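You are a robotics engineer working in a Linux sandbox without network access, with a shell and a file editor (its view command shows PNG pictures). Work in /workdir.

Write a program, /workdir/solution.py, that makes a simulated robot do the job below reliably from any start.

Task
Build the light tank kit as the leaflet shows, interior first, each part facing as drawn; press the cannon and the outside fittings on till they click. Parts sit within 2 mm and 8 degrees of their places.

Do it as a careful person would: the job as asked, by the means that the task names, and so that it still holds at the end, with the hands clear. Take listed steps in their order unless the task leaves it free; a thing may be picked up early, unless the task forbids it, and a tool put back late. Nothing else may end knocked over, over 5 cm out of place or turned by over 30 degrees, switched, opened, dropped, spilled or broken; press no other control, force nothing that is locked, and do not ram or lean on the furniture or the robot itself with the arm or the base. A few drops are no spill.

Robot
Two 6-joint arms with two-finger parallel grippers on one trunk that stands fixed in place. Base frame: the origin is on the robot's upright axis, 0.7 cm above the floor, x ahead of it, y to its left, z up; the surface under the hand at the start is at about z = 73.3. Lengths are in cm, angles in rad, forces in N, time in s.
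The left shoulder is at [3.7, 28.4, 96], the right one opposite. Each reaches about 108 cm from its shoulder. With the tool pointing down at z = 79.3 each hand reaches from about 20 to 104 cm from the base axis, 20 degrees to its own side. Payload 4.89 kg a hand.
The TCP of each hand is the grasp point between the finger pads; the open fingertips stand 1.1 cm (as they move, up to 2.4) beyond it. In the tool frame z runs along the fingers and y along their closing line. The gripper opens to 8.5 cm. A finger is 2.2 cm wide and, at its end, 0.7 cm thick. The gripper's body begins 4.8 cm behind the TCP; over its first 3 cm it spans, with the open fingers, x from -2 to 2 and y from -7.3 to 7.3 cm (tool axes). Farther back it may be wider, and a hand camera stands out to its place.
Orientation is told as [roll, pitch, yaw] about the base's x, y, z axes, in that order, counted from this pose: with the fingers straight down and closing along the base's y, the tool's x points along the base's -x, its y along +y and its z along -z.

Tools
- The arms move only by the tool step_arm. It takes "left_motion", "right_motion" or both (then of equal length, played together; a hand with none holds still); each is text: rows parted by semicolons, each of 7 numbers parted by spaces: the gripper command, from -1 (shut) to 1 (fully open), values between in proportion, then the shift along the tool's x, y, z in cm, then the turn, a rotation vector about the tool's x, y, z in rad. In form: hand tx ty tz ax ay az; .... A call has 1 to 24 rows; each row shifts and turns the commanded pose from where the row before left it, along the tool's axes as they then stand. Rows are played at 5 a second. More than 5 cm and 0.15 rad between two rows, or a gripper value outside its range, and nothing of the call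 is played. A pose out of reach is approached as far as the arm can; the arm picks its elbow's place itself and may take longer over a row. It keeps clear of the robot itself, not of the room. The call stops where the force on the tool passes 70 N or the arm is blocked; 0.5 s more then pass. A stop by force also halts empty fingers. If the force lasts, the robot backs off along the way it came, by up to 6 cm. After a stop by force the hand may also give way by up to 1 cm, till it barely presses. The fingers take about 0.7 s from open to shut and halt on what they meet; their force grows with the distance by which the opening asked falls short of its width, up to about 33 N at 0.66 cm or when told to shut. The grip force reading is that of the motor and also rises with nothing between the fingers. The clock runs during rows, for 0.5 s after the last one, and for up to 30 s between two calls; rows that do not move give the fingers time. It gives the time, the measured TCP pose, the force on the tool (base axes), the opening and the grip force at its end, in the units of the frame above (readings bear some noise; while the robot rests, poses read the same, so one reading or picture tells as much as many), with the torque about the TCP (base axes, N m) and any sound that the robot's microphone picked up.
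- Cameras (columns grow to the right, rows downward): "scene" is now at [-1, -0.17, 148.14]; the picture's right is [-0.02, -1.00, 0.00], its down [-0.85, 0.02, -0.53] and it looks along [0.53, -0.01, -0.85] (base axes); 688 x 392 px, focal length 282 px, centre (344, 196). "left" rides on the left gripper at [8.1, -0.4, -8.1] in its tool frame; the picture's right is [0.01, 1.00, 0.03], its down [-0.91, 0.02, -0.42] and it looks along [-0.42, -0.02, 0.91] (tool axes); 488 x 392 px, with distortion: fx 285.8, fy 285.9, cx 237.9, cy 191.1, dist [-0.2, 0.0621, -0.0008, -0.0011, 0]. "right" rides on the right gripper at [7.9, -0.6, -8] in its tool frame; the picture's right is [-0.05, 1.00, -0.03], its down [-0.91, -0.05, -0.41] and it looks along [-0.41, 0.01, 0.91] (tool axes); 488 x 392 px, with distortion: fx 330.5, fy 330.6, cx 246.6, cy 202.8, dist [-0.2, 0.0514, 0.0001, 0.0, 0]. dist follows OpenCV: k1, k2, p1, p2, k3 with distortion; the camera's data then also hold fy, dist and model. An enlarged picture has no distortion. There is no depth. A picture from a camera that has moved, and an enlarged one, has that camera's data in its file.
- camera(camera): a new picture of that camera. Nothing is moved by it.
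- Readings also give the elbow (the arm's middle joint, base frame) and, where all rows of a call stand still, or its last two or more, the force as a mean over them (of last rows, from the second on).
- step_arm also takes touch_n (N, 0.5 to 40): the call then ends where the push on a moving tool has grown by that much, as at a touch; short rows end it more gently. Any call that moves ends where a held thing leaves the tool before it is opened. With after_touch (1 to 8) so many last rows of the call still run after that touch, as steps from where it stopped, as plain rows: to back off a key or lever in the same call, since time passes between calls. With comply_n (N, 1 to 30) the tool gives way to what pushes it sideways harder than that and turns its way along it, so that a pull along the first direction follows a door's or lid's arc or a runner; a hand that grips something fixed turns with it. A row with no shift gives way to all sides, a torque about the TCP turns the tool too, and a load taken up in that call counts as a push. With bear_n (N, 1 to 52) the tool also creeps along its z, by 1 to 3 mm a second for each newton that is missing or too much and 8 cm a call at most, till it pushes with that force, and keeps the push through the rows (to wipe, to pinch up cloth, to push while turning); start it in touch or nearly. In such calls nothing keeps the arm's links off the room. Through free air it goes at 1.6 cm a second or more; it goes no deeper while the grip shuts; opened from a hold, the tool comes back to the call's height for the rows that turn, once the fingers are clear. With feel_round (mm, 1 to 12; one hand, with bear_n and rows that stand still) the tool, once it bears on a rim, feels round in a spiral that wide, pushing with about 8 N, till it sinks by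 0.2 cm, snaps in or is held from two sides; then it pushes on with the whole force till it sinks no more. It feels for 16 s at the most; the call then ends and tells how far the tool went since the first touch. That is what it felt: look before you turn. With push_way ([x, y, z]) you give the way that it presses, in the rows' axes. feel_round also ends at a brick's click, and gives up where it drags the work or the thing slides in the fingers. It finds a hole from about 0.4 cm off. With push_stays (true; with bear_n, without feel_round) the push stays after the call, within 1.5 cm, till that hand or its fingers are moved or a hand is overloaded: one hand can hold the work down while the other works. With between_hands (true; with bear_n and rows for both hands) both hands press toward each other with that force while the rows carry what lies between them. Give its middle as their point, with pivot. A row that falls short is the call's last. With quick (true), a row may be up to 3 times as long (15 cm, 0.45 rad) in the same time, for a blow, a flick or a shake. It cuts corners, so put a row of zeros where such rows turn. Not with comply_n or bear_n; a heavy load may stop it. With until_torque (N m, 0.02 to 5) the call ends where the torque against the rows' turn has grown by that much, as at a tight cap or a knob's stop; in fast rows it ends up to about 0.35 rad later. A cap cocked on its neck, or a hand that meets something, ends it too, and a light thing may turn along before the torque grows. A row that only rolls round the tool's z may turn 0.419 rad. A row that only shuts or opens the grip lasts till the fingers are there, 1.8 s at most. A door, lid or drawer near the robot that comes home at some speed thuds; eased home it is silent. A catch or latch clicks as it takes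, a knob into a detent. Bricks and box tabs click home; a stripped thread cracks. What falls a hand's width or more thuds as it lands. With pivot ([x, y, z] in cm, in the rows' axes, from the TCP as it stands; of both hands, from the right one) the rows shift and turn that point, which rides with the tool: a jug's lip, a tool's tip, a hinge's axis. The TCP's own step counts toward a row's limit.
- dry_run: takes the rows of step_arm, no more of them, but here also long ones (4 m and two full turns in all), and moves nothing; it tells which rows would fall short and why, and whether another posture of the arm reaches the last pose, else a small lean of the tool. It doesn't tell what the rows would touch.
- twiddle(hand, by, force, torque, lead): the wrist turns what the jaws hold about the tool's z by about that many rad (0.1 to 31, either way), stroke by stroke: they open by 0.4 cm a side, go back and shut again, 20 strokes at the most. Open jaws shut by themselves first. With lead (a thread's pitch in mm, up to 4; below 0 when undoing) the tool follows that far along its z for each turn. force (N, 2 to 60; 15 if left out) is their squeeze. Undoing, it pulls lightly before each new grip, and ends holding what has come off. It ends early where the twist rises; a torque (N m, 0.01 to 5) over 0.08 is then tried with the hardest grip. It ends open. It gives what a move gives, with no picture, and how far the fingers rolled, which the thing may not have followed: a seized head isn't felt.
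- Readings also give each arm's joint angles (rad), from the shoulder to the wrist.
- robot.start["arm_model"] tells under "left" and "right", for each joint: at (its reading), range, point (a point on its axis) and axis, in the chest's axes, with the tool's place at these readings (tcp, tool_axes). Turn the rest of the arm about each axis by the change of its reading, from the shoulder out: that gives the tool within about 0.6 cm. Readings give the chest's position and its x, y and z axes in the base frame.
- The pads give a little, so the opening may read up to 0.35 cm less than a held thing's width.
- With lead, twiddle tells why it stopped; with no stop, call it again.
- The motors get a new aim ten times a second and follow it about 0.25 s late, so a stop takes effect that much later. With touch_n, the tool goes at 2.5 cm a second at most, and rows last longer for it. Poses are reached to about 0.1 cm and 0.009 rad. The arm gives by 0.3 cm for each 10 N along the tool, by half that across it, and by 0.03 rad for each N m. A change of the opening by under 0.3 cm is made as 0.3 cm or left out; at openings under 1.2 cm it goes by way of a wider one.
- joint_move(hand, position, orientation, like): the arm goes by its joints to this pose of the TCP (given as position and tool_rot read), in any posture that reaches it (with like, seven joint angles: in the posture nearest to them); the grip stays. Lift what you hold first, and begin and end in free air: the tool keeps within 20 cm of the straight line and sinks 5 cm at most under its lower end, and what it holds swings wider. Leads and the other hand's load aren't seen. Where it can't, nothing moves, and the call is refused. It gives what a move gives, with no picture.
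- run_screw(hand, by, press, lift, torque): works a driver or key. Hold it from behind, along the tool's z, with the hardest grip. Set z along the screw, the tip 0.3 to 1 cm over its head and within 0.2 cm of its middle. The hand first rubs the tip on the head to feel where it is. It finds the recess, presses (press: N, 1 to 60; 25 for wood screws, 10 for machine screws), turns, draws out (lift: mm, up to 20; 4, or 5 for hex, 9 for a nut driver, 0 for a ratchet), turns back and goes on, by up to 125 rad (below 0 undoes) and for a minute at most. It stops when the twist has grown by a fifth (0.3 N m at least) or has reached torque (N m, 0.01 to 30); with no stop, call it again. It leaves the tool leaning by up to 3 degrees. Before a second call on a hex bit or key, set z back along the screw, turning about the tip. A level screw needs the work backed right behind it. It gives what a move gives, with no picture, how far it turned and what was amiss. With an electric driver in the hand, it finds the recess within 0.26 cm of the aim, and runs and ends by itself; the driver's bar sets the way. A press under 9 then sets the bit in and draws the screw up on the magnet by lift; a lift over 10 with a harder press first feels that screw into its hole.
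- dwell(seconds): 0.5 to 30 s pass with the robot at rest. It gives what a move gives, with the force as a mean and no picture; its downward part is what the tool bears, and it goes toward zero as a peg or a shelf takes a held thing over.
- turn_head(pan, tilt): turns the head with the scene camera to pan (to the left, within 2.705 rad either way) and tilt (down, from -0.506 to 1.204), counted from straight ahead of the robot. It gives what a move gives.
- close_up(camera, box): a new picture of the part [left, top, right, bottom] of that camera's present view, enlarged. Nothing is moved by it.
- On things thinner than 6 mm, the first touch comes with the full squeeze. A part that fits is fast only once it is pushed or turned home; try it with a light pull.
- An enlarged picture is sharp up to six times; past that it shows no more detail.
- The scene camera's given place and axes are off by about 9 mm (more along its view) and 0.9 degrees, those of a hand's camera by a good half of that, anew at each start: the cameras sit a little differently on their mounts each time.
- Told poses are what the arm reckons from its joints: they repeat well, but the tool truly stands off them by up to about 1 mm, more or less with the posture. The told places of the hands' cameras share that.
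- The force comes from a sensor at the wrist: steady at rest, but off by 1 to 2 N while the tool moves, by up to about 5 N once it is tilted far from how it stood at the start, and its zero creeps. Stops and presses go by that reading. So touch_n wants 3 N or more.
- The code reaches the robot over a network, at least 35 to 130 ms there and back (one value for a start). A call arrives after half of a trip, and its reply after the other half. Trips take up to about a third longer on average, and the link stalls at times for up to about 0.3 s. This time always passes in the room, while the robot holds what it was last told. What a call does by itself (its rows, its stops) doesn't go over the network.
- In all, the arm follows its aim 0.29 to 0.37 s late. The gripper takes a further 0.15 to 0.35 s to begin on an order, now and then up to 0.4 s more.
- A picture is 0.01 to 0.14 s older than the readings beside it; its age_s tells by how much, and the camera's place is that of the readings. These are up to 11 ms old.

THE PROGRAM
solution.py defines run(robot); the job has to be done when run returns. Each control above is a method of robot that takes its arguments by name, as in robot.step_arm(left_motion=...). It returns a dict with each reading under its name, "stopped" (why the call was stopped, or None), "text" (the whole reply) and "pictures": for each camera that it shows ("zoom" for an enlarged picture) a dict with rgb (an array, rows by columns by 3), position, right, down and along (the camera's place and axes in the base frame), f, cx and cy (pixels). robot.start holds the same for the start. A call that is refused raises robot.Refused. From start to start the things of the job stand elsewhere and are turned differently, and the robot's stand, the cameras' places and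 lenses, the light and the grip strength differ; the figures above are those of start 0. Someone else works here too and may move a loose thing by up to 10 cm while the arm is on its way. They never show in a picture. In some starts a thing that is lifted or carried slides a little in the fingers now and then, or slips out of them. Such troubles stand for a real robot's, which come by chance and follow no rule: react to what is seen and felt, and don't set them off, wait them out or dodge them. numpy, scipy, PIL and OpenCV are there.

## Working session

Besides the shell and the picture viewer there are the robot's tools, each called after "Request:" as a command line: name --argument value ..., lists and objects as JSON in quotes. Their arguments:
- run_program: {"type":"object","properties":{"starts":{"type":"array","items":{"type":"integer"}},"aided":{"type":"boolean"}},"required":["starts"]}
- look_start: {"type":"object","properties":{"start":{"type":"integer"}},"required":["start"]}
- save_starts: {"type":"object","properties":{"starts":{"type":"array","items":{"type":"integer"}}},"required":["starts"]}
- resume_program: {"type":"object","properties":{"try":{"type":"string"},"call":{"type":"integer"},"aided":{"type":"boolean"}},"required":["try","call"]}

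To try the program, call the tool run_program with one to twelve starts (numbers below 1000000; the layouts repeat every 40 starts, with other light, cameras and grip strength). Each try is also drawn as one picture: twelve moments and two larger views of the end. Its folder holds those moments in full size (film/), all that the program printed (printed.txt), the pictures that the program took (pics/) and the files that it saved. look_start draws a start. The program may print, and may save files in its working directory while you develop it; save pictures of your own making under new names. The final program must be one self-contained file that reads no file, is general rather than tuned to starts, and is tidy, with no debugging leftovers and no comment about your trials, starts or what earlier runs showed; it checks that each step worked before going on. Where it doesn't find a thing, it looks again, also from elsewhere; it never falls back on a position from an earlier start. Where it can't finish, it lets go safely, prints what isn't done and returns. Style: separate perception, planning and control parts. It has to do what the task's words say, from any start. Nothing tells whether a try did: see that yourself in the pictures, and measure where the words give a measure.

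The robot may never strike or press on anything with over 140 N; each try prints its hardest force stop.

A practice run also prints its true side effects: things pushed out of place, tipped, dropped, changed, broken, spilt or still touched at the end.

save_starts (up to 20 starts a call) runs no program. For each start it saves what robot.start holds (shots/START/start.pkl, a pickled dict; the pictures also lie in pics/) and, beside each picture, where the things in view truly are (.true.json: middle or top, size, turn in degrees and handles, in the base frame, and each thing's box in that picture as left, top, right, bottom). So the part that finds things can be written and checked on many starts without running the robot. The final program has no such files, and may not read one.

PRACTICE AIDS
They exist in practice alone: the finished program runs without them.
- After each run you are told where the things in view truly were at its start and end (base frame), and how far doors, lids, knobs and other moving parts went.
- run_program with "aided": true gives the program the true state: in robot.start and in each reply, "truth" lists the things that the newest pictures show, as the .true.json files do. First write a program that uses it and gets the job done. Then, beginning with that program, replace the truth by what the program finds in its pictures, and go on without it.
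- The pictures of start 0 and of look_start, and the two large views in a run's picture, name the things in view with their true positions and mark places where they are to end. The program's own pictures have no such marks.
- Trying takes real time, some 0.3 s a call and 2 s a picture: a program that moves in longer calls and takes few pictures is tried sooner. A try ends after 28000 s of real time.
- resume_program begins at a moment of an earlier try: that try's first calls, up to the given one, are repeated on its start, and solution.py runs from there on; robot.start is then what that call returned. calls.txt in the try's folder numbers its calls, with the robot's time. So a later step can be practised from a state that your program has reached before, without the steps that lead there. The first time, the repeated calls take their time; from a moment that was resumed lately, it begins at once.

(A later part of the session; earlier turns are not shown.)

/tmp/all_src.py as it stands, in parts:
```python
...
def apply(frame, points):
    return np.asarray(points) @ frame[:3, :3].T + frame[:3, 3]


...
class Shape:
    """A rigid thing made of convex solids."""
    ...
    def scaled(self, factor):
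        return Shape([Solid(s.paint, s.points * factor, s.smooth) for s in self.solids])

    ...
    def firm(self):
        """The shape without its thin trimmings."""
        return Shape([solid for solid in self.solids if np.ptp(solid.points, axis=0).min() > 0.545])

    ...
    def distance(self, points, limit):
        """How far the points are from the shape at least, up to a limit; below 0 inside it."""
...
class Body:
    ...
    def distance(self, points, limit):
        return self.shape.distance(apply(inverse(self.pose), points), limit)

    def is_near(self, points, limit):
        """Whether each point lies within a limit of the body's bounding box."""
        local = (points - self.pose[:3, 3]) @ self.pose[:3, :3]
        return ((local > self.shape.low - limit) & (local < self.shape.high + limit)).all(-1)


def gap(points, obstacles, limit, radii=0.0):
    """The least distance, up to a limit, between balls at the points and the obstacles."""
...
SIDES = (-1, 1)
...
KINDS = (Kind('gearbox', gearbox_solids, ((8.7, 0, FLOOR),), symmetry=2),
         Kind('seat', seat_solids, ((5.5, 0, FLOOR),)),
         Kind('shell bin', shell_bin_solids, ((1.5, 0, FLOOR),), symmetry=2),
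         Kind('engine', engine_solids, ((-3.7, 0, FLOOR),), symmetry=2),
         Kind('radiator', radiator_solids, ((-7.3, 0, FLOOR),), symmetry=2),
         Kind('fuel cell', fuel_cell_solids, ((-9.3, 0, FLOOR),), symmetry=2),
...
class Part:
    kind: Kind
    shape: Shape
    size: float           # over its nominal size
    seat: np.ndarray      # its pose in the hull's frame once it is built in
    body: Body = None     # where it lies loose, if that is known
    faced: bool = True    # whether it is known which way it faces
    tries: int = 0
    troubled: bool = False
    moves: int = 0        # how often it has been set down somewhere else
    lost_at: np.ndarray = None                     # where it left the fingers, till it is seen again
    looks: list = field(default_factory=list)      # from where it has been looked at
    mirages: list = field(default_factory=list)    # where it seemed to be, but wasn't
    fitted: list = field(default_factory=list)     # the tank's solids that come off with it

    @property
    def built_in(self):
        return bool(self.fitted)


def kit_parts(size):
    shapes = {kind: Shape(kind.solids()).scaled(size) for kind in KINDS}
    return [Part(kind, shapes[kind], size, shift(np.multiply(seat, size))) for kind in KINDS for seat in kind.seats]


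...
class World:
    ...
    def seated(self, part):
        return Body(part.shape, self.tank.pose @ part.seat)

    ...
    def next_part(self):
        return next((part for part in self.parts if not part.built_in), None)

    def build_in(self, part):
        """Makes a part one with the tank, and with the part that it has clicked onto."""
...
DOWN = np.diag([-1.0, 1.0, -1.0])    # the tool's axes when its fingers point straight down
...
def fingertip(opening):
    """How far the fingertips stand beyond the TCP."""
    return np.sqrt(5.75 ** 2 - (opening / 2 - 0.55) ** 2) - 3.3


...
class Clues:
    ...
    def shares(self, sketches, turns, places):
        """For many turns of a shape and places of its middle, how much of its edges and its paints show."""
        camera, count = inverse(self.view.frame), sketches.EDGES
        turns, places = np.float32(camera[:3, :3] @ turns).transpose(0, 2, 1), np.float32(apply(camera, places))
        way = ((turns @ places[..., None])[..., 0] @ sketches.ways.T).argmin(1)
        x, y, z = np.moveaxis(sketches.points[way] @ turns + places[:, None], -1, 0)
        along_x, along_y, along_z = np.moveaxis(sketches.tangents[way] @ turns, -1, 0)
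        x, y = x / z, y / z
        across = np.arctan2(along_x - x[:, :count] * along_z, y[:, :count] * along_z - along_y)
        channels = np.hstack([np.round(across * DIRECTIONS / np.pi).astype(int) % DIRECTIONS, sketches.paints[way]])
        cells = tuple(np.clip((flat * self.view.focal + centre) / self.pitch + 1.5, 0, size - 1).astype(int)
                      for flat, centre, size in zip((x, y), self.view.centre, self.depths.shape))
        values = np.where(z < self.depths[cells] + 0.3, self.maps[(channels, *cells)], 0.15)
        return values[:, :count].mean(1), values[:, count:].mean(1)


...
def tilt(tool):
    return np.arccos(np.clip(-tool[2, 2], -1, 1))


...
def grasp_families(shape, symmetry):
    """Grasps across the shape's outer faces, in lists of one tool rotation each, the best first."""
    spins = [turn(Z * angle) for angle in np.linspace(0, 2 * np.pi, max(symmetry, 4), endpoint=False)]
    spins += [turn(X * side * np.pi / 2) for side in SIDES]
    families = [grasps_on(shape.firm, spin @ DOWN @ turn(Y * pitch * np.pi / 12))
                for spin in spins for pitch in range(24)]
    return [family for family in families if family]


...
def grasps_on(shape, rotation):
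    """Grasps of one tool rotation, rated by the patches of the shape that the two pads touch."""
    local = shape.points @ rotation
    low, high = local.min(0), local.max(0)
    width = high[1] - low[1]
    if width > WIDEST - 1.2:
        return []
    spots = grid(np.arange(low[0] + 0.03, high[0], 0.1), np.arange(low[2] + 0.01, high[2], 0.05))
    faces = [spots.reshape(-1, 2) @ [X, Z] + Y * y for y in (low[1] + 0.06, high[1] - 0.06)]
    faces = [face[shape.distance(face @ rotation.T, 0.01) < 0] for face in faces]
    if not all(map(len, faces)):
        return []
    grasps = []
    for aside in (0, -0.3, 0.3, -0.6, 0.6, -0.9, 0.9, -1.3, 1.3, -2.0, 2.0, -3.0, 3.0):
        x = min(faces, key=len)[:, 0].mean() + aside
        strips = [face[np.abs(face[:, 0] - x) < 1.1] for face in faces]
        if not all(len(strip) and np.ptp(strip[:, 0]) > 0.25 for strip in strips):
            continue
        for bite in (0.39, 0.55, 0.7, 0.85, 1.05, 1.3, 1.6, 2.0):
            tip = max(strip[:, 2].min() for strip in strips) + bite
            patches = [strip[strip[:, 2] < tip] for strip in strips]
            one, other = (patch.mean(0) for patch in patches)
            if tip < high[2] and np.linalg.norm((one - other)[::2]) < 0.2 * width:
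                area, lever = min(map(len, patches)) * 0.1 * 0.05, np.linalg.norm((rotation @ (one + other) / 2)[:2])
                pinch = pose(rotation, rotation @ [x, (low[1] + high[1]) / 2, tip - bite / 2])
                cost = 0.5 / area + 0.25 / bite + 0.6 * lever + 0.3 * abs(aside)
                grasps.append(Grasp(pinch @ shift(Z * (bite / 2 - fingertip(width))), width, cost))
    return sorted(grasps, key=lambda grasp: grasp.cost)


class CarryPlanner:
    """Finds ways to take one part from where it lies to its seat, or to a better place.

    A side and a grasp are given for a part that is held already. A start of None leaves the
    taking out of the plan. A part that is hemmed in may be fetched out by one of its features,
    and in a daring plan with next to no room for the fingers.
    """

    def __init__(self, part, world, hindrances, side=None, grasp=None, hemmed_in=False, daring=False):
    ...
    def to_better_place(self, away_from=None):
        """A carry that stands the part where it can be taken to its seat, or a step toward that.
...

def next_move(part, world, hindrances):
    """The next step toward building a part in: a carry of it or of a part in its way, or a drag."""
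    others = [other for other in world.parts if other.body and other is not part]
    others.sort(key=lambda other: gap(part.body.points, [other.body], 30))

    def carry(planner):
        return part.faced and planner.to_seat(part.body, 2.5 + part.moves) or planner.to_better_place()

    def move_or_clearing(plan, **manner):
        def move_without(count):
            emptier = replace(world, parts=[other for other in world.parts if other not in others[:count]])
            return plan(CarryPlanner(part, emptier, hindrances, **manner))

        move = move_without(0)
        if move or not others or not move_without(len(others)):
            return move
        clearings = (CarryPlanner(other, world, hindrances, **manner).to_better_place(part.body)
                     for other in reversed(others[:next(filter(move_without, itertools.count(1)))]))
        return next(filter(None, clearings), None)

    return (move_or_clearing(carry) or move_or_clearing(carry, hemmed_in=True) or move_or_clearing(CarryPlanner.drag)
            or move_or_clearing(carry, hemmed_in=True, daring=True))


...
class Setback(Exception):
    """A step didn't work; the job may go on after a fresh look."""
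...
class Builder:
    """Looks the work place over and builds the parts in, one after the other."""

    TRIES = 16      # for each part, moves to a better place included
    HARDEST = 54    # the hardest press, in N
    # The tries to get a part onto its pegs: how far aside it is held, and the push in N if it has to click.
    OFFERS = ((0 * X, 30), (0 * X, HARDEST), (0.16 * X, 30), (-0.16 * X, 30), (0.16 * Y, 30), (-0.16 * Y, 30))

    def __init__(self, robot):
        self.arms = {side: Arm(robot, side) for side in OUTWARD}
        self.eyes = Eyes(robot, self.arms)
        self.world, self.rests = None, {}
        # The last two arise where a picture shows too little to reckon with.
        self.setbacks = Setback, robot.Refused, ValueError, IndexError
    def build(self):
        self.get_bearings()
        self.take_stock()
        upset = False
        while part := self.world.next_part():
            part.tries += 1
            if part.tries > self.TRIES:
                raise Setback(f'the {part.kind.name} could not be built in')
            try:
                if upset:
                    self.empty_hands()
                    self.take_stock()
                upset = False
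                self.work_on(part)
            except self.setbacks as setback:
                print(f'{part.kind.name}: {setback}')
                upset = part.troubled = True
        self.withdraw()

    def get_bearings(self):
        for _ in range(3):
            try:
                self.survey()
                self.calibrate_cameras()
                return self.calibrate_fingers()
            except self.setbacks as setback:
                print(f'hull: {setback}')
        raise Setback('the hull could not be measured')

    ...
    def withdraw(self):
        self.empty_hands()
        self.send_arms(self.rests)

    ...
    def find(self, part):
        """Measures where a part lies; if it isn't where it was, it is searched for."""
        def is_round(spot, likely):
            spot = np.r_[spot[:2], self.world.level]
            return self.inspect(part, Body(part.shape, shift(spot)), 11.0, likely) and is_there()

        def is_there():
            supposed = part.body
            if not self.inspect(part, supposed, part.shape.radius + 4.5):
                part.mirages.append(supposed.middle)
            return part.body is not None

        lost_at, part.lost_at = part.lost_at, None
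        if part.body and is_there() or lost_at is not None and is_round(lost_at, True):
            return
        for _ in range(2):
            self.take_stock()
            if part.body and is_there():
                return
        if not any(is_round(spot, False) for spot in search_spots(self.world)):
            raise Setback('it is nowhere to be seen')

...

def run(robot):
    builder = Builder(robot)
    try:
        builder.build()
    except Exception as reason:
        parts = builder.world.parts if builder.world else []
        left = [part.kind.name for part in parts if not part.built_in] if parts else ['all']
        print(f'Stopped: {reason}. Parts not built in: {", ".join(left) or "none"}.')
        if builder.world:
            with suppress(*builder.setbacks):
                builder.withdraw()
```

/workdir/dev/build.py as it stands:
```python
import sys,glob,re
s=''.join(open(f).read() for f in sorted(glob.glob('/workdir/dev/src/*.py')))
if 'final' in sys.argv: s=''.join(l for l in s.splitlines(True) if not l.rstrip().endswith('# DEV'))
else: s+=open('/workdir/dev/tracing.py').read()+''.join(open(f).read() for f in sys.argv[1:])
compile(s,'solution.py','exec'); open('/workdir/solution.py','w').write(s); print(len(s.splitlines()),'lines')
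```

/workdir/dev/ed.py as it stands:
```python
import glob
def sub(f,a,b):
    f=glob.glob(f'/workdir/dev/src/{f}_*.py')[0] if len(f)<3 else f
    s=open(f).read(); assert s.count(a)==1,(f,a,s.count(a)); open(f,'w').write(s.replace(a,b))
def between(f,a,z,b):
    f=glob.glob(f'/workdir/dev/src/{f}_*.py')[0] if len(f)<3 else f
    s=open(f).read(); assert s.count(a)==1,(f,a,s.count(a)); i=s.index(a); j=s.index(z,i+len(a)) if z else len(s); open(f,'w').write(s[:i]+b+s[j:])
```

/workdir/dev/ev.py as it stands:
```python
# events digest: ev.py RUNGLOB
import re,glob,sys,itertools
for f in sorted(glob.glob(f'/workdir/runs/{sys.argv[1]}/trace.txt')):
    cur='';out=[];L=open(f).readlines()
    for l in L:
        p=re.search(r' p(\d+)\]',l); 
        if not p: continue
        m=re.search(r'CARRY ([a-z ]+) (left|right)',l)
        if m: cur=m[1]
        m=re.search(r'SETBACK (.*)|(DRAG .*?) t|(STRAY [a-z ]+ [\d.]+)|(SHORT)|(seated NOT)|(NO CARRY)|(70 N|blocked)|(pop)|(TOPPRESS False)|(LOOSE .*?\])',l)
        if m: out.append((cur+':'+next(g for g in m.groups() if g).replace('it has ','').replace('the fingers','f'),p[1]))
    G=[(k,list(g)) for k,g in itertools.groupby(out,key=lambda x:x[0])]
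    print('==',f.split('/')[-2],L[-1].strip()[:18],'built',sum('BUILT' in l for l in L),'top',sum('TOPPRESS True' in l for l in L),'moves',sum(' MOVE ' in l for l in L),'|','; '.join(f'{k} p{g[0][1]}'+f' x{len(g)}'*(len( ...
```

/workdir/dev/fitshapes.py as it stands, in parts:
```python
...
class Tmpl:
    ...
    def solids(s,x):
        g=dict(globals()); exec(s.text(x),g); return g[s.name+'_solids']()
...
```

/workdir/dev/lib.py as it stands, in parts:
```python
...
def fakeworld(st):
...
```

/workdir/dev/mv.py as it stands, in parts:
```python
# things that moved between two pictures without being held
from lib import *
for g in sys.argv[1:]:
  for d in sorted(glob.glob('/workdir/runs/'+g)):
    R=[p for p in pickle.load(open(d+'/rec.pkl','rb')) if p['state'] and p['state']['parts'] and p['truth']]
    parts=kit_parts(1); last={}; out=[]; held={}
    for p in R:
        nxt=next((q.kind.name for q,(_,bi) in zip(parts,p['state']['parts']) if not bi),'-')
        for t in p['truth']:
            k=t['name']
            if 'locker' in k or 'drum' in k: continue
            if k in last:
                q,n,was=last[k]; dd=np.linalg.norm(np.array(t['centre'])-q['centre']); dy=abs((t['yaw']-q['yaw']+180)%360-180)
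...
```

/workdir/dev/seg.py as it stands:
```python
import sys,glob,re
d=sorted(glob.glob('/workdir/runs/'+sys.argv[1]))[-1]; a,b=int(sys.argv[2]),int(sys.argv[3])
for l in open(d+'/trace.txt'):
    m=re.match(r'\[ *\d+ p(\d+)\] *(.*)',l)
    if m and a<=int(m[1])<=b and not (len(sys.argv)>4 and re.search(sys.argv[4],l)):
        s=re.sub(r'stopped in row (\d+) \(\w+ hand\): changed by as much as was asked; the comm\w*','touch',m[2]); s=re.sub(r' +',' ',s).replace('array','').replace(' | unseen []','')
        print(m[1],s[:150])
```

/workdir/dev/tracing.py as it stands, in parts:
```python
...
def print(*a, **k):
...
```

```bash
cd /workdir/dev; cat > e27.py <<'E'
from ed import *
sub('gg',"        x, y = x / z, y / z\n","        x, y = (x, y) / np.maximum(z, 0.1)\n")
# wedge rule
sub('j',"families = [grasps_on(shape.firm, spin @ DOWN","families = [grasps_on(shape, spin @ DOWN")
sub('j','''    local = shape.points @ rotation
    low, high = local.min(0), local.max(0)
''','''    def section(of, y):
        points = spots.reshape(-1, 2) @ [X, Z] + Y * y
        return points[of.distance(points @ rotation.T, 0.01) < 0]

    local = shape.firm.points @ rotation
    low, high = local.min(0), local.max(0)
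''')
sub('j','''    faces = [spots.reshape(-1, 2) @ [X, Z] + Y * y for y in (low[1] + 0.06, high[1] - 0.06)]
    faces = [face[shape.distance(face @ rotation.T, 0.01) < 0] for face in faces]
    if not all(map(len, faces)):
        return []
    grasps = []
''','''    faces = [section(shape.firm, y) for y in (low[1] + 0.06, high[1] - 0.06)]
    if not all(map(len, faces)):
        return []
    ridges, grasps = np.vstack([section(shape, y) for y in (low[1] - 0.02, high[1] + 0.02)]), []
''')
sub('j','''            if tip < high[2] and np.linalg.norm((one - other)[::2]) < 0.2 * width:
''','''            if tip < high[2] and np.linalg.norm((one - other)[::2]) < 0.2 * width and not wedges(ridges, x, tip):
''')
sub('j','''class CarryPlanner:''','''def wedges(ridges, x, tip):
    """Whether a pad with its middle at x would just fit between two ridges, and so might stick there."""
    offsets = ridges[ridges[:, 2] < tip, 0] - x
    return all(0.9 < np.abs(offsets[side * offsets > 0]).min(initial=np.inf) < 1.3 for side in SIDES)


class CarryPlanner:''')
# clearing ahead
sub('j','''def next_move(part, world, hindrances):''','''def would_overhang(part, body, world):
    """Whether a part, once it is built in, would jut out from the tank over a body or near it."""
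    points = world.seated(part).skeleton
    jutting = points[~world.tank.is_near(points, np.array([0.5, 0.5, np.inf]))]
    return gap(jutting * [1, 1, 0] + body.middle * Z, [body], 3.0) < 3.0


def next_move(part, world, hindrances):''')
sub('j','''    return (move_or_clearing(carry) or move_or_clearing(carry, hemmed_in=True) or move_or_clearing(CarryPlanner.drag)
            or move_or_clearing(carry, hemmed_in=True, daring=True))
''','''    rescues = (CarryPlanner(other, world, hindrances).to_better_place(world.seated(part))
               for other in others if part.tries < 6 and would_overhang(part, other.body, world))
    return (next(filter(None, rescues), None) or move_or_clearing(carry) or move_or_clearing(carry, hemmed_in=True)
            or move_or_clearing(CarryPlanner.drag) or move_or_clearing(carry, hemmed_in=True, daring=True))
''')
# giving up
sub('d','''    troubled: bool = False
''','''    troubled: bool = False
    given_up: bool = False
''')
sub('d',"for part in self.parts if not part.built_in), None)","for part in self.parts if not part.built_in and not part.given_up), None)")
sub('l','''    TRIES = 16      # for each part, moves to a better place included
''','''    TRIES = 16      # for each part, moves to a better place included
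    SEARCH = 5      # for how many tries a vain search of the whole table counts
''')
sub('l','''                raise Setback(f'the {part.kind.name} could not be built in')
''','''                self.give_up(part)
                continue
''')
sub('l','''    def get_bearings(self):''','''    def give_up(self, part):
        """Leaves a part out; only without a fitting can the job go on."""
        part.given_up = True
        if not part.kind.clicks:
            raise Setback(f'the {part.kind.name} could not be built in')

    def get_bearings(self):''')
sub('l','''            raise Setback('it is nowhere to be seen')''','''            part.tries += self.SEARCH
            raise Setback('it is nowhere to be seen')''')
between('l','def run(robot):',None,'''def run(robot):
    builder = Builder(robot)
    try:
        builder.build()
    except Exception as reason:
        print(f'Stopped: {reason}.')
        if builder.world:
            with suppress(*builder.setbacks):
                builder.withdraw()
    parts = builder.world and builder.world.parts or kit_parts(1.0)
    if left := [part.kind.name for part in parts if not part.built_in]:
        print(f'Not built in: {", ".join(left)}.')
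''')
E
python e27.py && python build.py; cat > t81.py <<'E'
from lib import *
import lib,time
G=grasp_families.__wrapped__.__globals__
old=G['wedges']
for size in (0.92,1.0,1.06,1.09):
    out=[]
    for k in KINDS:
        S=Shape(k.solids()).scaled(size); n=[0,0]
        def w(*a):
            r=old(*a); n[int(r)]+=1; return r
        G['wedges']=w; t=time.time(); F=grasp_families(S,k.symmetry)
        out.append(f'{k.name} {n} {time.time()-t:.1f}s')
        if k.name=='crate':
            for f in F:
                if tilt(f[0].hold)<0.6 and f[0].width<2.5 and f[0].hold[1,1]>0: print('   ',round(tilt(f[0].hold),2),[(apply(g.hold,[0,0,fingertip(g.width)]).round(2).tolist(),round(g.cost,2)) for g in f[:3]])
    print(size,'; '.join(out))
E
python t81.py
```

```text
2799 lines
    0.0 [([-0.28, 0.0, 0.1], np.float64(0.63)), ([0.32, 0.0, 0.1], np.float64(0.66)), ([-0.28, 0.0, 0.35], np.float64(0.72))]
    0.26 [([-0.26, 0.0, -0.26], np.float64(0.29)), ([-0.15, 0.0, 0.12], np.float64(0.38)), ([-0.08, 0.0, 0.41], np.float64(0.51))]
    0.52 [([-0.31, 0.0, 0.16], np.float64(0.37)), ([-0.47, 0.0, 0.49], np.float64(0.49)), ([-0.67, 0.0, 0.14], np.float64(0.51))]
    0.52 [([0.62, 0.0, 0.23], np.float64(0.43)), ([0.29, 0.0, 0.21], np.float64(0.44)), ([0.42, 0.0, 0.57], np.float64(0.53))]
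    0.26 [([0.26, 0.0, -0.26], np.float64(0.29)), ([0.16, 0.0, 0.13], np.float64(0.4)), ([0.08, 0.0, 0.41], np.float64(0.53))]
0.92 gearbox [11708, 0] 0.9s; seat [8121, 0] 0.8s; shell bin [12232, 0] 1.0s; engine [13440, 0] 1.3s; radiator [12056, 0] 1.1s; fuel cell [12152, 0] 0.9s; nose deck [5830, 0] 1.4s; turret deck [6920, 0] 1.1s; exhaust deck [4354, 0] 1.0s; grille deck [6792, 0] 1.5s; turret [11326, 0] 1.2s; cannon [7846, 0] 0.7s; searchlight [7276, 0] 0.5s; cupola [11448, 0] 1.0s; hatch [14124, 0] 1.1s; crate [11102, 54] 0.8s; drum [10354, 0] 0.7s
    0.0 [([0.3, 0.0, 0.22], np.float64(0.65)), ([-0.3, 0.0, 0.22], np.float64(0.65)), ([0.3, 0.0, 0.47], np.float64(0.73))]
    0.26 [([-0.24, 0.0, -0.15], np.float64(0.28)), ([-0.14, 0.0, 0.24], np.float64(0.38)), ([-0.06, 0.0, 0.53], np.float64(0.51))]
    0.52 [([-0.6, 0.0, 0.32], np.float64(0.42)), ([-0.27, 0.0, 0.3], np.float64(0.45)), ([-0.4, 0.0, 0.67], np.float64(0.53))]
    0.52 [([0.27, 0.0, 0.3], np.float64(0.41)), ([0.63, 0.0, 0.28], np.float64(0.47)), ([0.43, 0.0, 0.63], np.float64(0.47))]
    0.26 [([0.25, 0.0, -0.15], np.float64(0.3)), ([0.14, 0.0, 0.24], np.float64(0.42)), ([0.46, 0.0, 0.22], np.float64(0.52))]
1.0 gearbox [11894, 0] 1.1s; seat [8678, 0] 0.7s; shell bin [12320, 0] 1.0s; engine [13756, 0] 1.3s; radiator [12364, 0] 1.1s; fuel cell [12484, 0] 1.0s; nose deck [6100, 0] 1.4s; turret deck [7038, 0] 1.2s; exhaust deck [4526, 0] 1.1s; grille deck [6910, 0] 1.7s; turret [6162, 0] 1.0s; cannon [8068, 0] 0.8s; searchlight [7964, 0] 0.5s; cupola [12216, 0] 1.0s; hatch [16164, 0] 1.2s; crate [12026, 78] 0.9s; drum [10790, 0] 0.8s
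    0.0 [([-0.27, 0.0, 0.01], np.float64(0.55)), ([0.33, 0.0, 0.01], np.float64(0.6)), ([-0.27, 0.0, 0.31], np.float64(0.63))]
    0.26 [([-0.23, 0.0, -0.07], np.float64(0.28)), ([-0.13, 0.0, 0.31], np.float64(0.4)), ([-0.54, 0.0, -0.04], np.float64(0.51))]
    0.52 [([-0.24, 0.0, 0.4], np.float64(0.43)), ([-0.6, 0.0, 0.37], np.float64(0.44)), ([-0.4, 0.0, 0.72], np.float64(0.49))]
    0.52 [([0.57, 0.0, 0.42], np.float64(0.4)), ([0.24, 0.0, 0.4], np.float64(0.46)), ([0.37, 0.0, 0.77], np.float64(0.54))]
    0.26 [([0.54, 0.0, -0.04], np.float64(0.53)), ([0.43, 0.0, 0.34], np.float64(0.54)), ([-0.08, 0.0, -0.05], np.float64(0.55))]
1.06 gearbox [11956, 0] 1.0s; seat [9010, 0] 0.8s; shell bin [12320, 0] 1.1s; engine [13900, 0] 1.4s; radiator [12660, 0] 1.1s; fuel cell [12918, 78] 1.0s; nose deck [6258, 0] 1.5s; turret deck [7152, 0] 1.4s; exhaust deck [4670, 0] 1.1s; grille deck [7048, 0] 1.9s; turret [6542, 0] 1.0s; cannon [8189, 0] 0.8s; searchlight [8349, 0] 0.6s; cupola [13128, 0] 1.1s; hatch [17652, 0] 1.2s; crate [12312, 136] 0.9s; drum [10812, 0] 0.7s
    0.0 [([-0.3, 0.0, 0.06], np.float64(0.57)), ([0.3, 0.0, 0.06], np.float64(0.58)), ([-0.3, 0.0, 0.36], np.float64(0.65))]
    0.26 [([-0.54, 0.0, -0.03], np.float64(0.53)), ([-0.44, 0.0, 0.35], np.float64(0.53)), ([0.08, 0.0, -0.04], np.float64(0.54))]
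    0.52 [([-0.57, 0.0, 0.44], np.float64(0.39)), ([-0.21, 0.0, 0.47], np.float64(0.48)), ([-0.37, 0.0, 0.79], np.float64(0.54))]
    0.52 [([0.24, 0.0, 0.42], np.float64(0.43)), ([0.6, 0.0, 0.4], np.float64(0.45)), ([0.4, 0.0, 0.75], np.float64(0.49))]
    0.26 [([0.54, 0.0, -0.03], np.float64(0.51)), ([0.44, 0.0, 0.36], np.float64(0.51)), ([0.36, 0.0, 0.65], np.float64(0.56))]
1.09 gearbox [11988, 0] 1.0s; seat [9061, 0] 0.8s; shell bin [12320, 0] 1.0s; engine [14120, 0] 1.3s; radiator [12808, 0] 1.1s; fuel cell [12988, 80] 1.0s; nose deck [6318, 0] 1.5s; turret deck [7158, 0] 1.3s; exhaust deck [4674, 0] 1.1s; grille deck [7058, 0] 1.8s; turret [4480, 0] 0.7s; cannon [8253, 0] 0.8s; searchlight [8437, 0] 0.5s; cupola [12992, 0] 1.0s; hatch [17748, 0] 1.2s; crate [12556, 140] 0.9s; drum [10850, 0] 0.7s
```

```bash
cd /workdir/dev; python - <<'E'
from ed import *
sub('j',"all(0.9 < np.abs(offsets","all(0.8 < np.abs(offsets")
E
python build.py; grep -n -A25 "def fakeworld" lib.py | head -40; cat > t82.py <<'E'
from lib import *
for st in list(range(40))+list(range(1000,1079)):
    try: W=fakeworld(st)
    except Exception as e: print(st,'-',end=' '); continue
    out=[]
    for p in W.parts:
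        out+=[(p.kind.name,o.kind.name) for o in W.parts if o.body and o is not p and would_overhang(p,o.body,W)]
        W.build_in(p)
    if out: print(st,out,flush=True)
E
timeout 500 python t82.py
```

```text
2799 lines
31:def fakeworld(st):
32-    d=pickle.load(open('/workdir/dev/worlds.pkl','rb'))[st]; s=SCALES[st]; T=truth(st); rng=np.random.default_rng(st)
33-    bx=lambda q: Body(Shape([block('rust',*zip(q[0],q[1]))]),q[2])
34-    W=World(bx(d['t']),bx(d['b']),Body(Shape(leaflet_solids()),d['l']),Body(Shape(hull_solids()).scaled(s),d['h']),parts=kit_parts(s))
35-    for p in W.parts:
36-        t=T.get(TN[p.kind.name])
37-        if t:
38-            R=turn(Z*np.radians(t['yaw']))@(resting_turns(p.shape,1)[1] if t['tilt']>60 else np.eye(3)); c=np.array(t['centre'])
39-            b=laid_at(p.shape,R,c)[0]; p.body=b.moved(shift(Z*(W.ground(b.points).max()-c[2])))
40-        else:
41-            while True:
42-                c=apply(W.board.pose,rng.uniform(W.board.shape.low-[2,12,0],W.board.shape.high+[6,0,0])); c[2]=W.level
43-                b=laid_at(p.shape,turn(Z*rng.uniform(0,7))@resting_turns(p.shape,1)[p.kind.name=='drum'],c)[0]
44-                if gap(apply(b.pose,b.shape.skeleton),W.things(),2)>1: break
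45-            p.body=b.moved(shift(Z*(W.ground(b.points).max()-c[2])))
46-    return W
47-def rec(name):
48-    d=sorted(glob.glob(f'/workdir/runs/{name}'))[-1]; R=pickle.load(open(d+'/rec.pkl','rb'))
49-    f=[x for x in sorted(glob.glob(d+'/pics/*.png'),key=lambda x:int(os.path.basename(x).split('_')[0])) if not os.path.basename(x).startswith('000')]
50-    assert len(f)==len(R),(len(f),len(R))
51-    for p,x in zip(R,f): p['file']=x; p['T']={t['name']:t for t in (p['truth'] or [])}
52-    return {p['n']:p for p in R}
53-def recview(p):
54-    s=p['state']; c=p['cam']; A=s['arms']
55-    bl=arm_bodies(c,*A[c][:2])[:1] if c in A else [TRUNK]+[b for k in A for b in arm_bodies(k,*A[k][:2])]
56-    return View(dict(p['pic'],rgb=np.array(Image.open(p['file']).convert('RGB'))),s['errors'].get(c),bl,s['greens'].get(c))
4 [('cannon', 'drum')]
11 [('cannon', 'hatch')]
38 [('cannon', 'crate')]
1000 - 1001 - 1002 - 1003 - 1004 - 1005 - 1006 - 1007 - 1008 - 1009 - 1010 - 1011 - 1012 - 1013 - 1014 - 1015 - 1016 - 1017 - 1018 - 1019 - 1020 - 1021 - 1022 - 1023 - 1024 - 1025 - 1026 - 1027 - 1028 - 1029 - 1030 - 1031 - 1032 - 1033 - 1034 - 1035 - 1036 - 1037 - 1038 - 1039 - 1040 - 1041 - 1042 - 1043 - 1044 - 1045 - 1046 - 1047 - 1048 - 1049 - 1050 - 1051 - 1052 - 1053 - 1054 - 1055 - 1056 - 1057 - 1058 - 1059 - 1060 - 1061 - 1062 - 1063 - 1064 - 1065 - 1066 - 1067 - 1068 - 1069 - 1070 - 1071 - 1072 - 1073 - 1074 - 1075 - 1076 - 1077 - 1078 - 
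```

```bash
cd /workdir/dev; (timeout 400 python t17.py 4 38 9 > o1.txt 2>&1 & timeout 400 python t17.py 11 26 33 > o2.txt 2>&1; wait); cat o1.txt o2.txt; grep -n "Builder\|def run\|run =" tracing.py | head -20; python lint.py | tail -5
```

```text
4 62s drum l c0.9 t1/1 X z1.64 f0.00 o1.1 MOVE
38 47s crate r c0.9 t0/0 X z0.53 f0.00 o1.1 MOVE
9 55s 
11 55s hatch l c2.0 t0/0 X z0.29 f0.00 o1.1 MOVE
26 55s 
33 57s 
42:_wrap(Builder, '__init__', before=lambda s, r: _B.__setitem__(0, s))
51:_wrap(Builder, 'pick_up', lambda r, s, arm, c: _say('  held %.2f' % arm.opening, _d(arm.grasp.hold, c.grasp.hold)))
62:_wrap(Builder, 'calibrate_fingers', lambda r, s: _say('TIPS', [a.tip_error[2, 3].round(3) for a in s.arms.values()]))
64:_wrap(Builder, 'press_on', lambda r, s, p: _say(' TOPPRESS', r))
68:_run = run
69:def run(robot):
undefined set() blank3 0 2717
```

Request:
run_program --starts '[209,215,1028,1066]' --aided true

```text
start 209: the program ran to its end; ended at 1338 s after 601 calls; force stops 0; side effects: none; picture: runs/060_start209/film.png
truly, at the start (base frame, cm): tank lower hull middle [80.6, 8.1, 77.8], turned 100.0 degrees; model gearbox middle [82.4, 31.4, 76.9], turned 25.0 degrees; model seat middle [56.4, 29.5, 76.5], turned 180.0 degrees; shell bin middle [79.5, -38.1, 76.2], turned 162.0 degrees; model engine middle [87.0, -18.8, 77.0], turned 143.0 degrees; model radiator middle [64.9, -3.3, 77.0], turned 177.0 degrees; model fuel cell middle [84.4, 37.3, 76.9], turned -103.0 degrees; tank nose deck middle [77.6, -18.6, 76.4], turned -86.0 degrees; tank turret deck middle [89.8, -43.5, 75.5], turned -16.0 degrees; tank grille deck middle [77.1, -28.0, 76.1], turned 122.0 degrees; tank exhaust deck middle [74.8, 25.8, 76.5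], turned 91.0 degrees; tank turret middle [73.9, 34.3, 76.8], turned -166.0 degrees; model cannon middle [66.9, 22.0, 76.1], turned 97.0 degrees; tank cupola middle [67.2, 6.7, 75.9], turned 118.0 degrees; model searchlight middle [69.8, -38.4, 75.4], turned -25.0 degrees; round tank hatch middle [57.1, 23.8, 74.9], turned 115.0 degrees
truly, at the end (base frame, cm): tank lower hull middle [80.7, 7.1, 77.8], turned 101.0 degrees; model gearbox middle [79.0, 15.8, 78.6], turned -79.0 degrees; model seat middle [79.7, 12.5, 78.8], turned 101.0 degrees; model engine middle [81.5, 2.9, 78.7], turned -79.0 degrees; model radiator middle [82.3, -0.8, 78.7], turned -79.0 degrees; model fuel cell middle [82.7, -2.9, 78.6], turned 101.0 degrees; tank nose deck middle [79.1, 15.4, 81.0], turned 101.0 degrees; tank turret deck middle [80.3, 9.2, 81.0], turned 101.0 degrees; tank grille deck middle [81.5, 3.4, 80.7], turned 101.0 degrees; tank exhaust deck middle [82.5, -2.2, 81.1], turned 101.0 degrees; tank turret middle [80.2, 10.3, 83.4], turned 100.0 degrees; model cannon middle [78.8, 17.4, 83.3], turned 101.0 degrees; tank cupola middle [79.6, 7.9, 85.4], turned 146.0 degrees; model searchlight middle [81.9, 10.8, 85.7], turned 101.0 degrees; round tank hatch middle [75.9, 15.3, 82.4], turned 97.0 degrees; model locker middle [74.2, 8.1, 80.6], turned -79.0 degrees

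start 215: the program ran to its end; ended at 1185 s after 531 calls; force stops 0; side effects: none; picture: runs/060_start215/film.png
truly, at the start (base frame, cm): tank lower hull middle [48.1, 0.0, 76.6], turned -157.0 degrees; model gearbox middle [58.4, 30.4, 75.7], turned 59.0 degrees; model seat middle [32.1, 37.2, 75.9], turned -174.0 degrees; shell bin middle [38.2, -23.7, 75.9], turned 179.0 degrees; model engine middle [63.5, -28.0, 75.8], turned -24.0 degrees; model radiator middle [58.6, 36.9, 75.8], turned -95.0 degrees; model fuel cell middle [32.0, -14.1, 74.9], turned -166.0 degrees; tank nose deck middle [49.0, 33.8, 75.2], turned -77.0 degrees; tank turret deck middle [48.8, 24.6, 75.2], turned 81.0 degrees; tank grille deck middle [47.8, -32.4, 74.9], turned -33.0 degrees; tank exhaust deck middle [49.5, -19.7, 75.3], turned 42.0 degrees; tank turret middle [39.3, -42.4, 74.8], turned -85.0 degrees; model cannon middle [39.4, 20.9, 74.9], turned 122.0 degrees; tank cupola middle [31.0, 17.7, 73.9], turned -165.0 degrees; model searchlight middle [61.0, -36.7, 74.2], turned 82.0 degrees; round tank hatch middle [45.8, 18.1, 74.6], turned -10.0 degrees
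truly, at the end (base frame, cm): tank lower hull middle [48.1, -0.1, 76.6], turned -157.0 degrees; model gearbox middle [40.0, -3.5, 77.4], turned 23.0 degrees; model radiator middle [55.5, 3.0, 77.5], turned -157.0 degrees; tank nose deck middle [40.4, -3.3, 79.9], turned -157.0 degrees; tank turret deck middle [46.1, -0.9, 79.9], turned -157.0 degrees; tank grille deck middle [51.5, 1.3, 79.5], turned -157.0 degrees; tank exhaust deck middle [56.7, 3.6, 79.9], turned -157.0 degrees; tank turret middle [45.1, -1.3, 82.2], turned -156.0 degrees; model cannon middle [38.5, -4.2, 82.1], turned -156.0 degrees; tank cupola middle [47.5, -1.3, 84.2], turned 158.0 degrees; model searchlight middle [44.1, 0.2, 84.5], turned -156.0 degrees; round tank hatch middle [41.1, -6.3, 81.2], turned -67.0 degrees; model locker middle [48.4, -6.5, 79.4], turned -158.0 degrees; model fuel drum middle [53.8, 9.0, 79.9], turned 23.0 degrees; model locker middle [43.7, 4.7, 79.4], turned -157.0 degrees; model fuel drum middle [58.6, -2.3, 79.9], turned -158.0 degrees

start 1028: the program ran to its end; ended at 1245 s after 563 calls; force stops 0; side effects: none; picture: runs/060_start1028/film.png
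truly, at the start (base frame, cm): tank lower hull middle [60.5, 4.6, 77.2], turned -85.0 degrees; model gearbox middle [66.1, 33.7, 76.4], turned -115.0 degrees; model seat middle [50.8, 1.9, 76.6], turned -120.0 degrees; shell bin middle [52.6, -38.1, 75.7], turned -10.0 degrees; model engine middle [58.8, -17.5, 76.5], turned -95.0 degrees; model radiator middle [66.4, 38.8, 76.5], turned 165.0 degrees; model fuel cell middle [60.0, -10.6, 76.4], turned 162.0 degrees; tank nose deck middle [63.3, -27.4, 75.9], turned 11.0 degrees; tank turret deck middle [70.1, -42.3, 75.1], turned -160.0 degrees; tank grille deck middle [57.0, 26.0, 75.6], turned 95.0 degrees; tank exhaust deck middle [56.2, 33.9, 76.0], turned 96.0 degrees; tank turret middle [52.5, -19.6, 76.4], turned 113.0 degrees; model cannon middle [47.2, 26.1, 75.6], turned -45.0 degrees; tank cupola middle [68.0, 22.8, 75.5], turned 24.0 degrees; model searchlight middle [73.8, -29.1, 75.4], turned 159.0 degrees; round tank hatch middle [55.3, 44.7, 74.5], turned 20.0 degrees
truly, at the end (base frame, cm): tank lower hull middle [60.5, 4.3, 77.2], turned -85.0 degrees; model gearbox middle [61.3, -4.0, 78.0], turned 95.0 degrees; model radiator middle [59.9, 11.7, 78.0], turned 95.0 degrees; tank nose deck middle [61.2, -3.5, 80.3], turned -85.0 degrees; tank turret deck middle [60.7, 2.2, 80.3], turned -85.0 degrees; tank grille deck middle [60.2, 7.7, 80.0], turned -85.0 degrees; tank exhaust deck middle [59.8, 12.9, 80.3], turned -85.0 degrees; tank turret middle [60.8, 1.3, 82.5], turned -86.0 degrees; model cannon middle [61.2, -5.4, 82.3], turned -86.0 degrees; tank cupola middle [61.5, 3.4, 84.3], turned 50.0 degrees; model searchlight middle [59.1, 0.9, 84.5], turned -85.0 degrees; round tank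 hatch middle [64.1, -3.8, 81.5], turned -49.0 degrees; model locker middle [55.0, 1.7, 79.9], turned -85.0 degrees; model fuel drum middle [65.5, 12.9, 80.3], turned 95.0 degrees; model locker middle [66.4, 2.7, 79.9], turned 94.0 degrees; model fuel drum middle [54.2, 11.9, 80.3], turned 95.0 degrees

start 1066: the program ran to its end; ended at 1449 s after 631 calls; force stops 0; side effects: none; picture: runs/060_start1066/film.png
truly, at the start (base frame, cm): tank lower hull middle [41.2, -4.5, 77.9], turned -88.0 degrees; model gearbox middle [50.0, 25.0, 77.0], turned 114.0 degrees; model seat middle [51.1, 10.7, 77.2], turned 100.0 degrees; shell bin middle [48.6, -48.6, 76.3], turned -5.0 degrees; model engine middle [36.5, -32.9, 77.1], turned -7.0 degrees; model radiator middle [47.8, 29.5, 77.1], turned -68.0 degrees; model fuel cell middle [40.4, -22.1, 77.0], turned -149.0 degrees; tank nose deck middle [33.7, -50.5, 75.6], turned -50.0 degrees; tank turret deck middle [53.2, -37.4, 76.1], turned -96.0 degrees; tank grille deck middle [40.3, 18.9, 76.2], turned -89.0 degrees; tank exhaust deck middle [38.4, 27.7, 76.6], turned 85.0 degrees; tank turret middle [29.1, -27.2, 77.0], turned 90.0 degrees; model cannon middle [29.8, 14.4, 76.2], turned 99.0 degrees; tank cupola middle [24.3, 12.8, 76.1], turned -179.0 degrees; model searchlight middle [44.6, -44.8, 75.1], turned -115.0 degrees; round tank hatch middle [42.6, 13.4, 75.9], turned -137.0 degrees
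truly, at the end (base frame, cm): tank lower hull middle [41.2, -4.5, 77.9], turned -88.0 degrees; model gearbox middle [41.5, -13.6, 78.8], turned 92.0 degrees; model seat middle [41.3, -10.1, 78.9], turned -89.0 degrees; tank nose deck middle [41.4, -13.2, 81.3], turned -88.0 degrees; tank turret deck middle [41.3, -6.7, 81.3], turned -88.0 degrees; tank grille deck middle [41.1, -0.7, 80.9], turned -88.0 degrees; tank exhaust deck middle [40.9, 5.1, 81.3], turned -89.0 degrees; tank turret middle [41.4, -7.9, 83.7], turned -89.0 degrees; model cannon middle [41.5, -15.2, 83.5], turned -89.0 degrees; tank cupola middle [42.3, -5.5, 85.7], turned -178.0 degrees; model searchlight middle [39.6, -8.2, 86.0], turned -89.0 degrees; round tank hatch middle [44.6, -13.6, 82.6], turned -157.0 degrees; model locker middle [35.0, -6.9, 80.8], turned 92.0 degrees; model fuel drum middle [47.2, 4.6, 81.3], turned -89.0 degrees; model locker middle [47.5, -6.6, 80.8], turned -89.0 degrees; model fuel drum middle [34.7, 4.3, 81.3], turned -88.0 degrees
```

```bash
cd /workdir/dev; for r in ../runs/060*; do echo $r; cat $r/printed.txt; done; python ev.py '060*' | cut -c1-220 | tail -40; python chk.py 060_start209 060_start215 060_start1028 060_start1066 | cut -c1-250; python mv.py 060_start209 060_start215 060_start1028 060_start1066 | cut -c1-200
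```

```text
../runs/060_start1028
../runs/060_start1066
../runs/060_start209
../runs/060_start215
== 060_start1028 [1768 p176] END built 19 top 0 moves 7 | hatch:seated NOT p130
== 060_start1066 [1993 p211] END built 19 top 0 moves 8 | shell bin:slipped from f p49; shell bin:STRAY shell bin 0.18 p66; shell bin:STRAY shell bin 0.53 p70
== 060_start209 [1967 p195] END built 19 top 0 moves 7 | turret deck:seated NOT p81; exhaust deck:seated NOT p97; hatch:seated NOT p142; crate:f did not get hold of it p145
== 060_start215 [1661 p171] END built 19 top 0 moves 4 | hatch:seated NOT p130; drum:DRAG drum right p152
060_start209 15 
060_start215 15 
060_start1028 15 
060_start1066 15 
060_start209 hull 0.8/0 p96-97(exhaust ); gearbox 0.9/0 p96-97(exhaust ); seat 0.8/0 p96-97(exhaust ); bin 0.8/0 p96-97(exhaust ); engine 0.8/1 p96-97(exhaust ); radiator 0.8/0 p96-97(exhaust ); cell 
060_start215 
060_start1028 hull 0.4/1 p123-124(cupola); gearbox 0.4/0 p123-124(cupola); seat 0.5/0 p123-124(cupola); bin 0.5/1 p123-124(cupola); engine 0.5/1 p123-124(cupola); radiator 0.4/0 p123-124(cupola); cell
060_start1066 
```

```bash
cd /workdir/dev; python seg.py 060_start209 142 160 | cut -c1-200 | head -90
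```

```text
142 seated NOT 0.67 [ 0.01 0.1 -0. ] [-0. 0. 0.4]deg | 0.85 [-0.07 -0.06 -0.27] [-3.8 2.7 -1.8]deg*
142 BUILT hatch rss284/315
144 seen2 crate 0.75 [84.4 25.3 75.9] t0
144 CARRY crate left c1.3 t0/0 Y z0.56 w1.95 f0.00 o1.1 MOVE [64.77 0.27 75.92]
145 pre 0.79 [-0.03 0.01 0. ] [0. 0.3 0.1]deg
145 SETBACK the fingers did not get hold of it
152 seen1 crate 0.71; crate 0.67; drum 0.64; drum 0.58
154 seen2 crate 0.75 [81.5 31.6 75.9] t0
156 REVIEW [] nose dec 0.55; exhaust 0.70; grille d 0.72; turret 0.59;
156 CARRY crate left c1.3 t0/0 X z0.56 w4.73 f0.00 o1.1 SEAT
157 pre 0.36 [-0.1 0.08 0. ] [ 0.2 0. -0.1]deg
157 held 4.76 [-0.05 -0. -0.03] [0. 0. 0.]deg
158 load 0.65 [-0.03 0.02 -0. ] [-0. 0. -0.2]deg*
158 tank 0.66 [ 0. 0.03 -0.03] [0. 0.2 0.2]deg
159 load 0.65 [ 0.01 0.01 -0. ] [ 0. -0. -0.1]deg*
159 tank 0.48 [-0.01 0.04 0.04] [-0. -0. -0.1]deg
159 left touch [74.04 8.15 82.69] [0.7, -0.2, 1.8] 4.76
159 left push [74.05 8.14 82.67] [1.1, 0.4, 6.0] 4.76
159 left push snap [74.06 8.17 82.55] [-2.3, 1.9, 10.6] 4.76
159 left push [74.07 8.17 82.55] [-2.0, 1.1, 6.9] 4.76
159 left bear3 [74.06 8.17 82.55] [2.8, 0.4, 2.4] 4.76
159 let go at [ 0.06 -0.06 -0.06] [ 0.2 -0.4 -179.8]deg 4.76 [6.36]
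160 seated 0.75 [ 0.03 -0.04 0. ] [-0.1 0. 0. ]deg* | 0.76 [ 0.02 -0.04 0.04] [-1.1 0.1 -0. ]deg
160 BUILT crate rss340/373
```

```bash
cd /workdir/dev; python seg.py 060_start209 94 98 | cut -c1-200 | head -50
```

```text
94 pre 0.63 [0.01 0.02 0. ] [-0. -0. -0.]deg
94 held 5.64 [ 0.06 -0. -0.04] [0. 0. 0.]deg
95 load 0.65 [0.05 0. 0. ] [-0.2 -0. 0.3]deg*
95 tank 0.54 [-0.01 0.06 0.01] [ 0.1 -0. 0.2]deg
96 load 0.69 [-0. 0.06 0. ] [-0.1 -0.1 -0. ]deg*
96 tank 0.47 [0.06 0.01 0. ] [0. 0. 0.1]deg
96 left touch [82.33 -1.21 82.79] [-0.4, 0.1, 1.0] 5.64
96 let go at [ 0. -0. 0.09] [-0.1 0. 0.1]deg 5.64 [7.24]
97 seated NOT 0.14 [ 0.13 -0.01 0. ] [-0.2 0.1 -0.6]deg | 0.67 [-0.69 0.02 0.08] [ 0.1 -0.1 -0.5]deg*
```

```bash
cd /workdir/dev; grep -h -A4 "CARRY crate.* w[12]\.\|CARRY fuel.* w[12]\." ../runs/060*/trace.txt | cut -c1-160; echo; grep -h "CARRY crate" ../runs/0[34]*/trace.txt | awk '{for(i=1;i<=NF;i++) if($i~/^w[0-9]/) w=substr($i,2,1); print w, ($0~/SEAT/?"SEAT":"MOVE")}' | sort | uniq -c; grep -h -B1 -A3 "CARRY drum" ../runs/060_start215/trace.txt | cut -c1-160 | head -30
```

```text
[1421 p164] CARRY crate right c2.4 t30/29 Y z1.05 w1.99 f0.00 o1.1 MOVE [ 35.62 -27.7   75.98]
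[1426 p165]   pre 0.70 [-0.   -0.02  0.  ] [ 0.  -0.1 -0. ]deg
[1432 p165]   held 2.04 [-0.07  0.   -0.07] [0. 0. 0.]deg
[1448 p165]       right  stopped in row 18 (right hand): changed by as much as was asked; the comm  [ 36.36 -27.71  78.41] [-0.7, 0.5, 1.4] 2.04
[1448 p165]   let go at [ 20.8  -12.3   -4.87] [ 0.5 -0.7 88.5]deg 2.04 []
--
[1392 p144] CARRY crate left c1.3 t0/0 Y z0.56 w1.95 f0.00 o1.1 MOVE [64.77  0.27 75.92]
[1398 p145]   pre 0.79 [-0.03  0.01  0.  ] [0.  0.3 0.1]deg
[1405 p145] SETBACK the fingers did not get hold of it
[1422 p152]  seen1 crate 0.71; crate 0.67; drum 0.64; drum 0.58 | unseen []
[1435 p154]  seen2 crate 0.75 [81.5 31.6 75.9] t0 | unseen []

     12 1 MOVE
      2 4 MOVE
     80 4 SEAT
[ 783 p101]  seen2 cannon 0.77 [39.5 20.9 74.8] t0; hatch 0.91 [45.9 18.1 74.6] t0; cupola 0.66 [31.  17.7 73.9] t0 | unseen []
[ 784 p101] CARRY drum right c0.8 t16/0 X z1.28 w3.80 f0.00 o1.1 MOVE [ 51.52 -17.29  75.2 ]
[ 796 p103]  seen2 drum 0.77 [34.2 -6.  74.8] t87 | unseen []
[ 806 p105]  seen4 drum 0.74 [34.2 -6.  74.8] t87 | unseen []
[ 807 p105] CARRY drum right c3.9 t27/59 X z1.35 w3.80 f0.00 o1.1 MOVE [ 51.52 -17.29  75.2 ]
[ 814 p106]   pre 0.73 [-0.04 -0.   -0.04] [-0.   0.1 -0. ]deg
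[ 820 p106]   held 3.81 [-0.04 -0.    0.01] [0. 0. 0.]deg
[ 839 p106]       right  stopped in row 17 (right hand): changed by as much as was asked; the comm  [ 50.04 -18.71  76.36] [1.4, 2.7, 1.4] 3.81
--
[1363 p144]  seen2 drum 0.78 [ 51.5 -17.3  75.2] t0 | unseen []
[1363 p144] CARRY drum right c0.9 t0/0 X z0.58 w3.80 f0.00 o1.1 SEAT
[1369 p145]   pre 0.79 [ 0.01 -0.02  0.  ] [0.1 0.  0. ]deg
[1374 p145]   held 3.81 [-0.01  0.   -0.05] [0. 0. 0.]deg
[1381 p146]   load 0.67 [0.05 0.02 0.  ] [ 0.1  0.  -0.6]deg*
--
[1475 p157]  seen4 drum 0.81 [ 37.6 -12.9  74.8] t86 | unseen []
[1476 p157] CARRY drum right c0.8 t3/1 X z1.69 w3.80 f0.00 o1.1 MOVE [ 51.52 -17.29  74.79]
[1485 p158]   pre 0.83 [0.01 0.   0.01] [ 0.1  0.1 -0. ]deg
[1491 p158]   held 3.81 [-0.03 -0.   -0.02] [0. 0. 0.]deg
[1503 p158]       right  stopped in row 18 (right hand): changed by as much as was asked; the comm  [ 51.83 -17.25  76.79] [0.5, 0.3, 2.0] 3.81
--
[1535 p162]  seen4 drum 0.83 [ 51.4 -17.2  74.8] t86 | unseen []
[1536 p162] CARRY drum left c4.7 t26/59 X z1.61 w3.80 f0.00 o1.1 MOVE [ 51.52 -17.29  75.2 ]
[1549 p163]   pre 0.82 [0.03 0.   0.01] [ 0.  -0.1  0. ]deg
[1554 p163]   held 3.81 [ 0.02 -0.   -0.01] [0. 0. 0.]deg
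[1574 p163]       left  stopped in row 17 (left hand): changed by as much as was asked; the comma  [ 52.83 -16.07  76.72] [0.3, 0.8, 3.0] 3.81
--
[1588 p165]  seen2 drum 0.76 [ 51.5 -17.3  75.2] t0 | unseen []
[1588 p165] CARRY drum right c0.9 t0/0 X z0.58 w3.80 f0.00 o1.1 SEAT
[1596 p166]   pre 0.81 [-0.07  0.01  0.  ] [-0.1  0.  -0. ]deg
```

```bash
cd /workdir/dev; python build.py final && python lint.py; cp -r src bak/src_k; cp ../solution.py final_k.py; md5sum ../solution.py; grep -n "DEV\|truth\|open(" ../solution.py
```

```text
2717 lines
undefined set() blank3 0 2717
757b92f3fa2dfebd82fa52beb02eb714  ../solution.py
```

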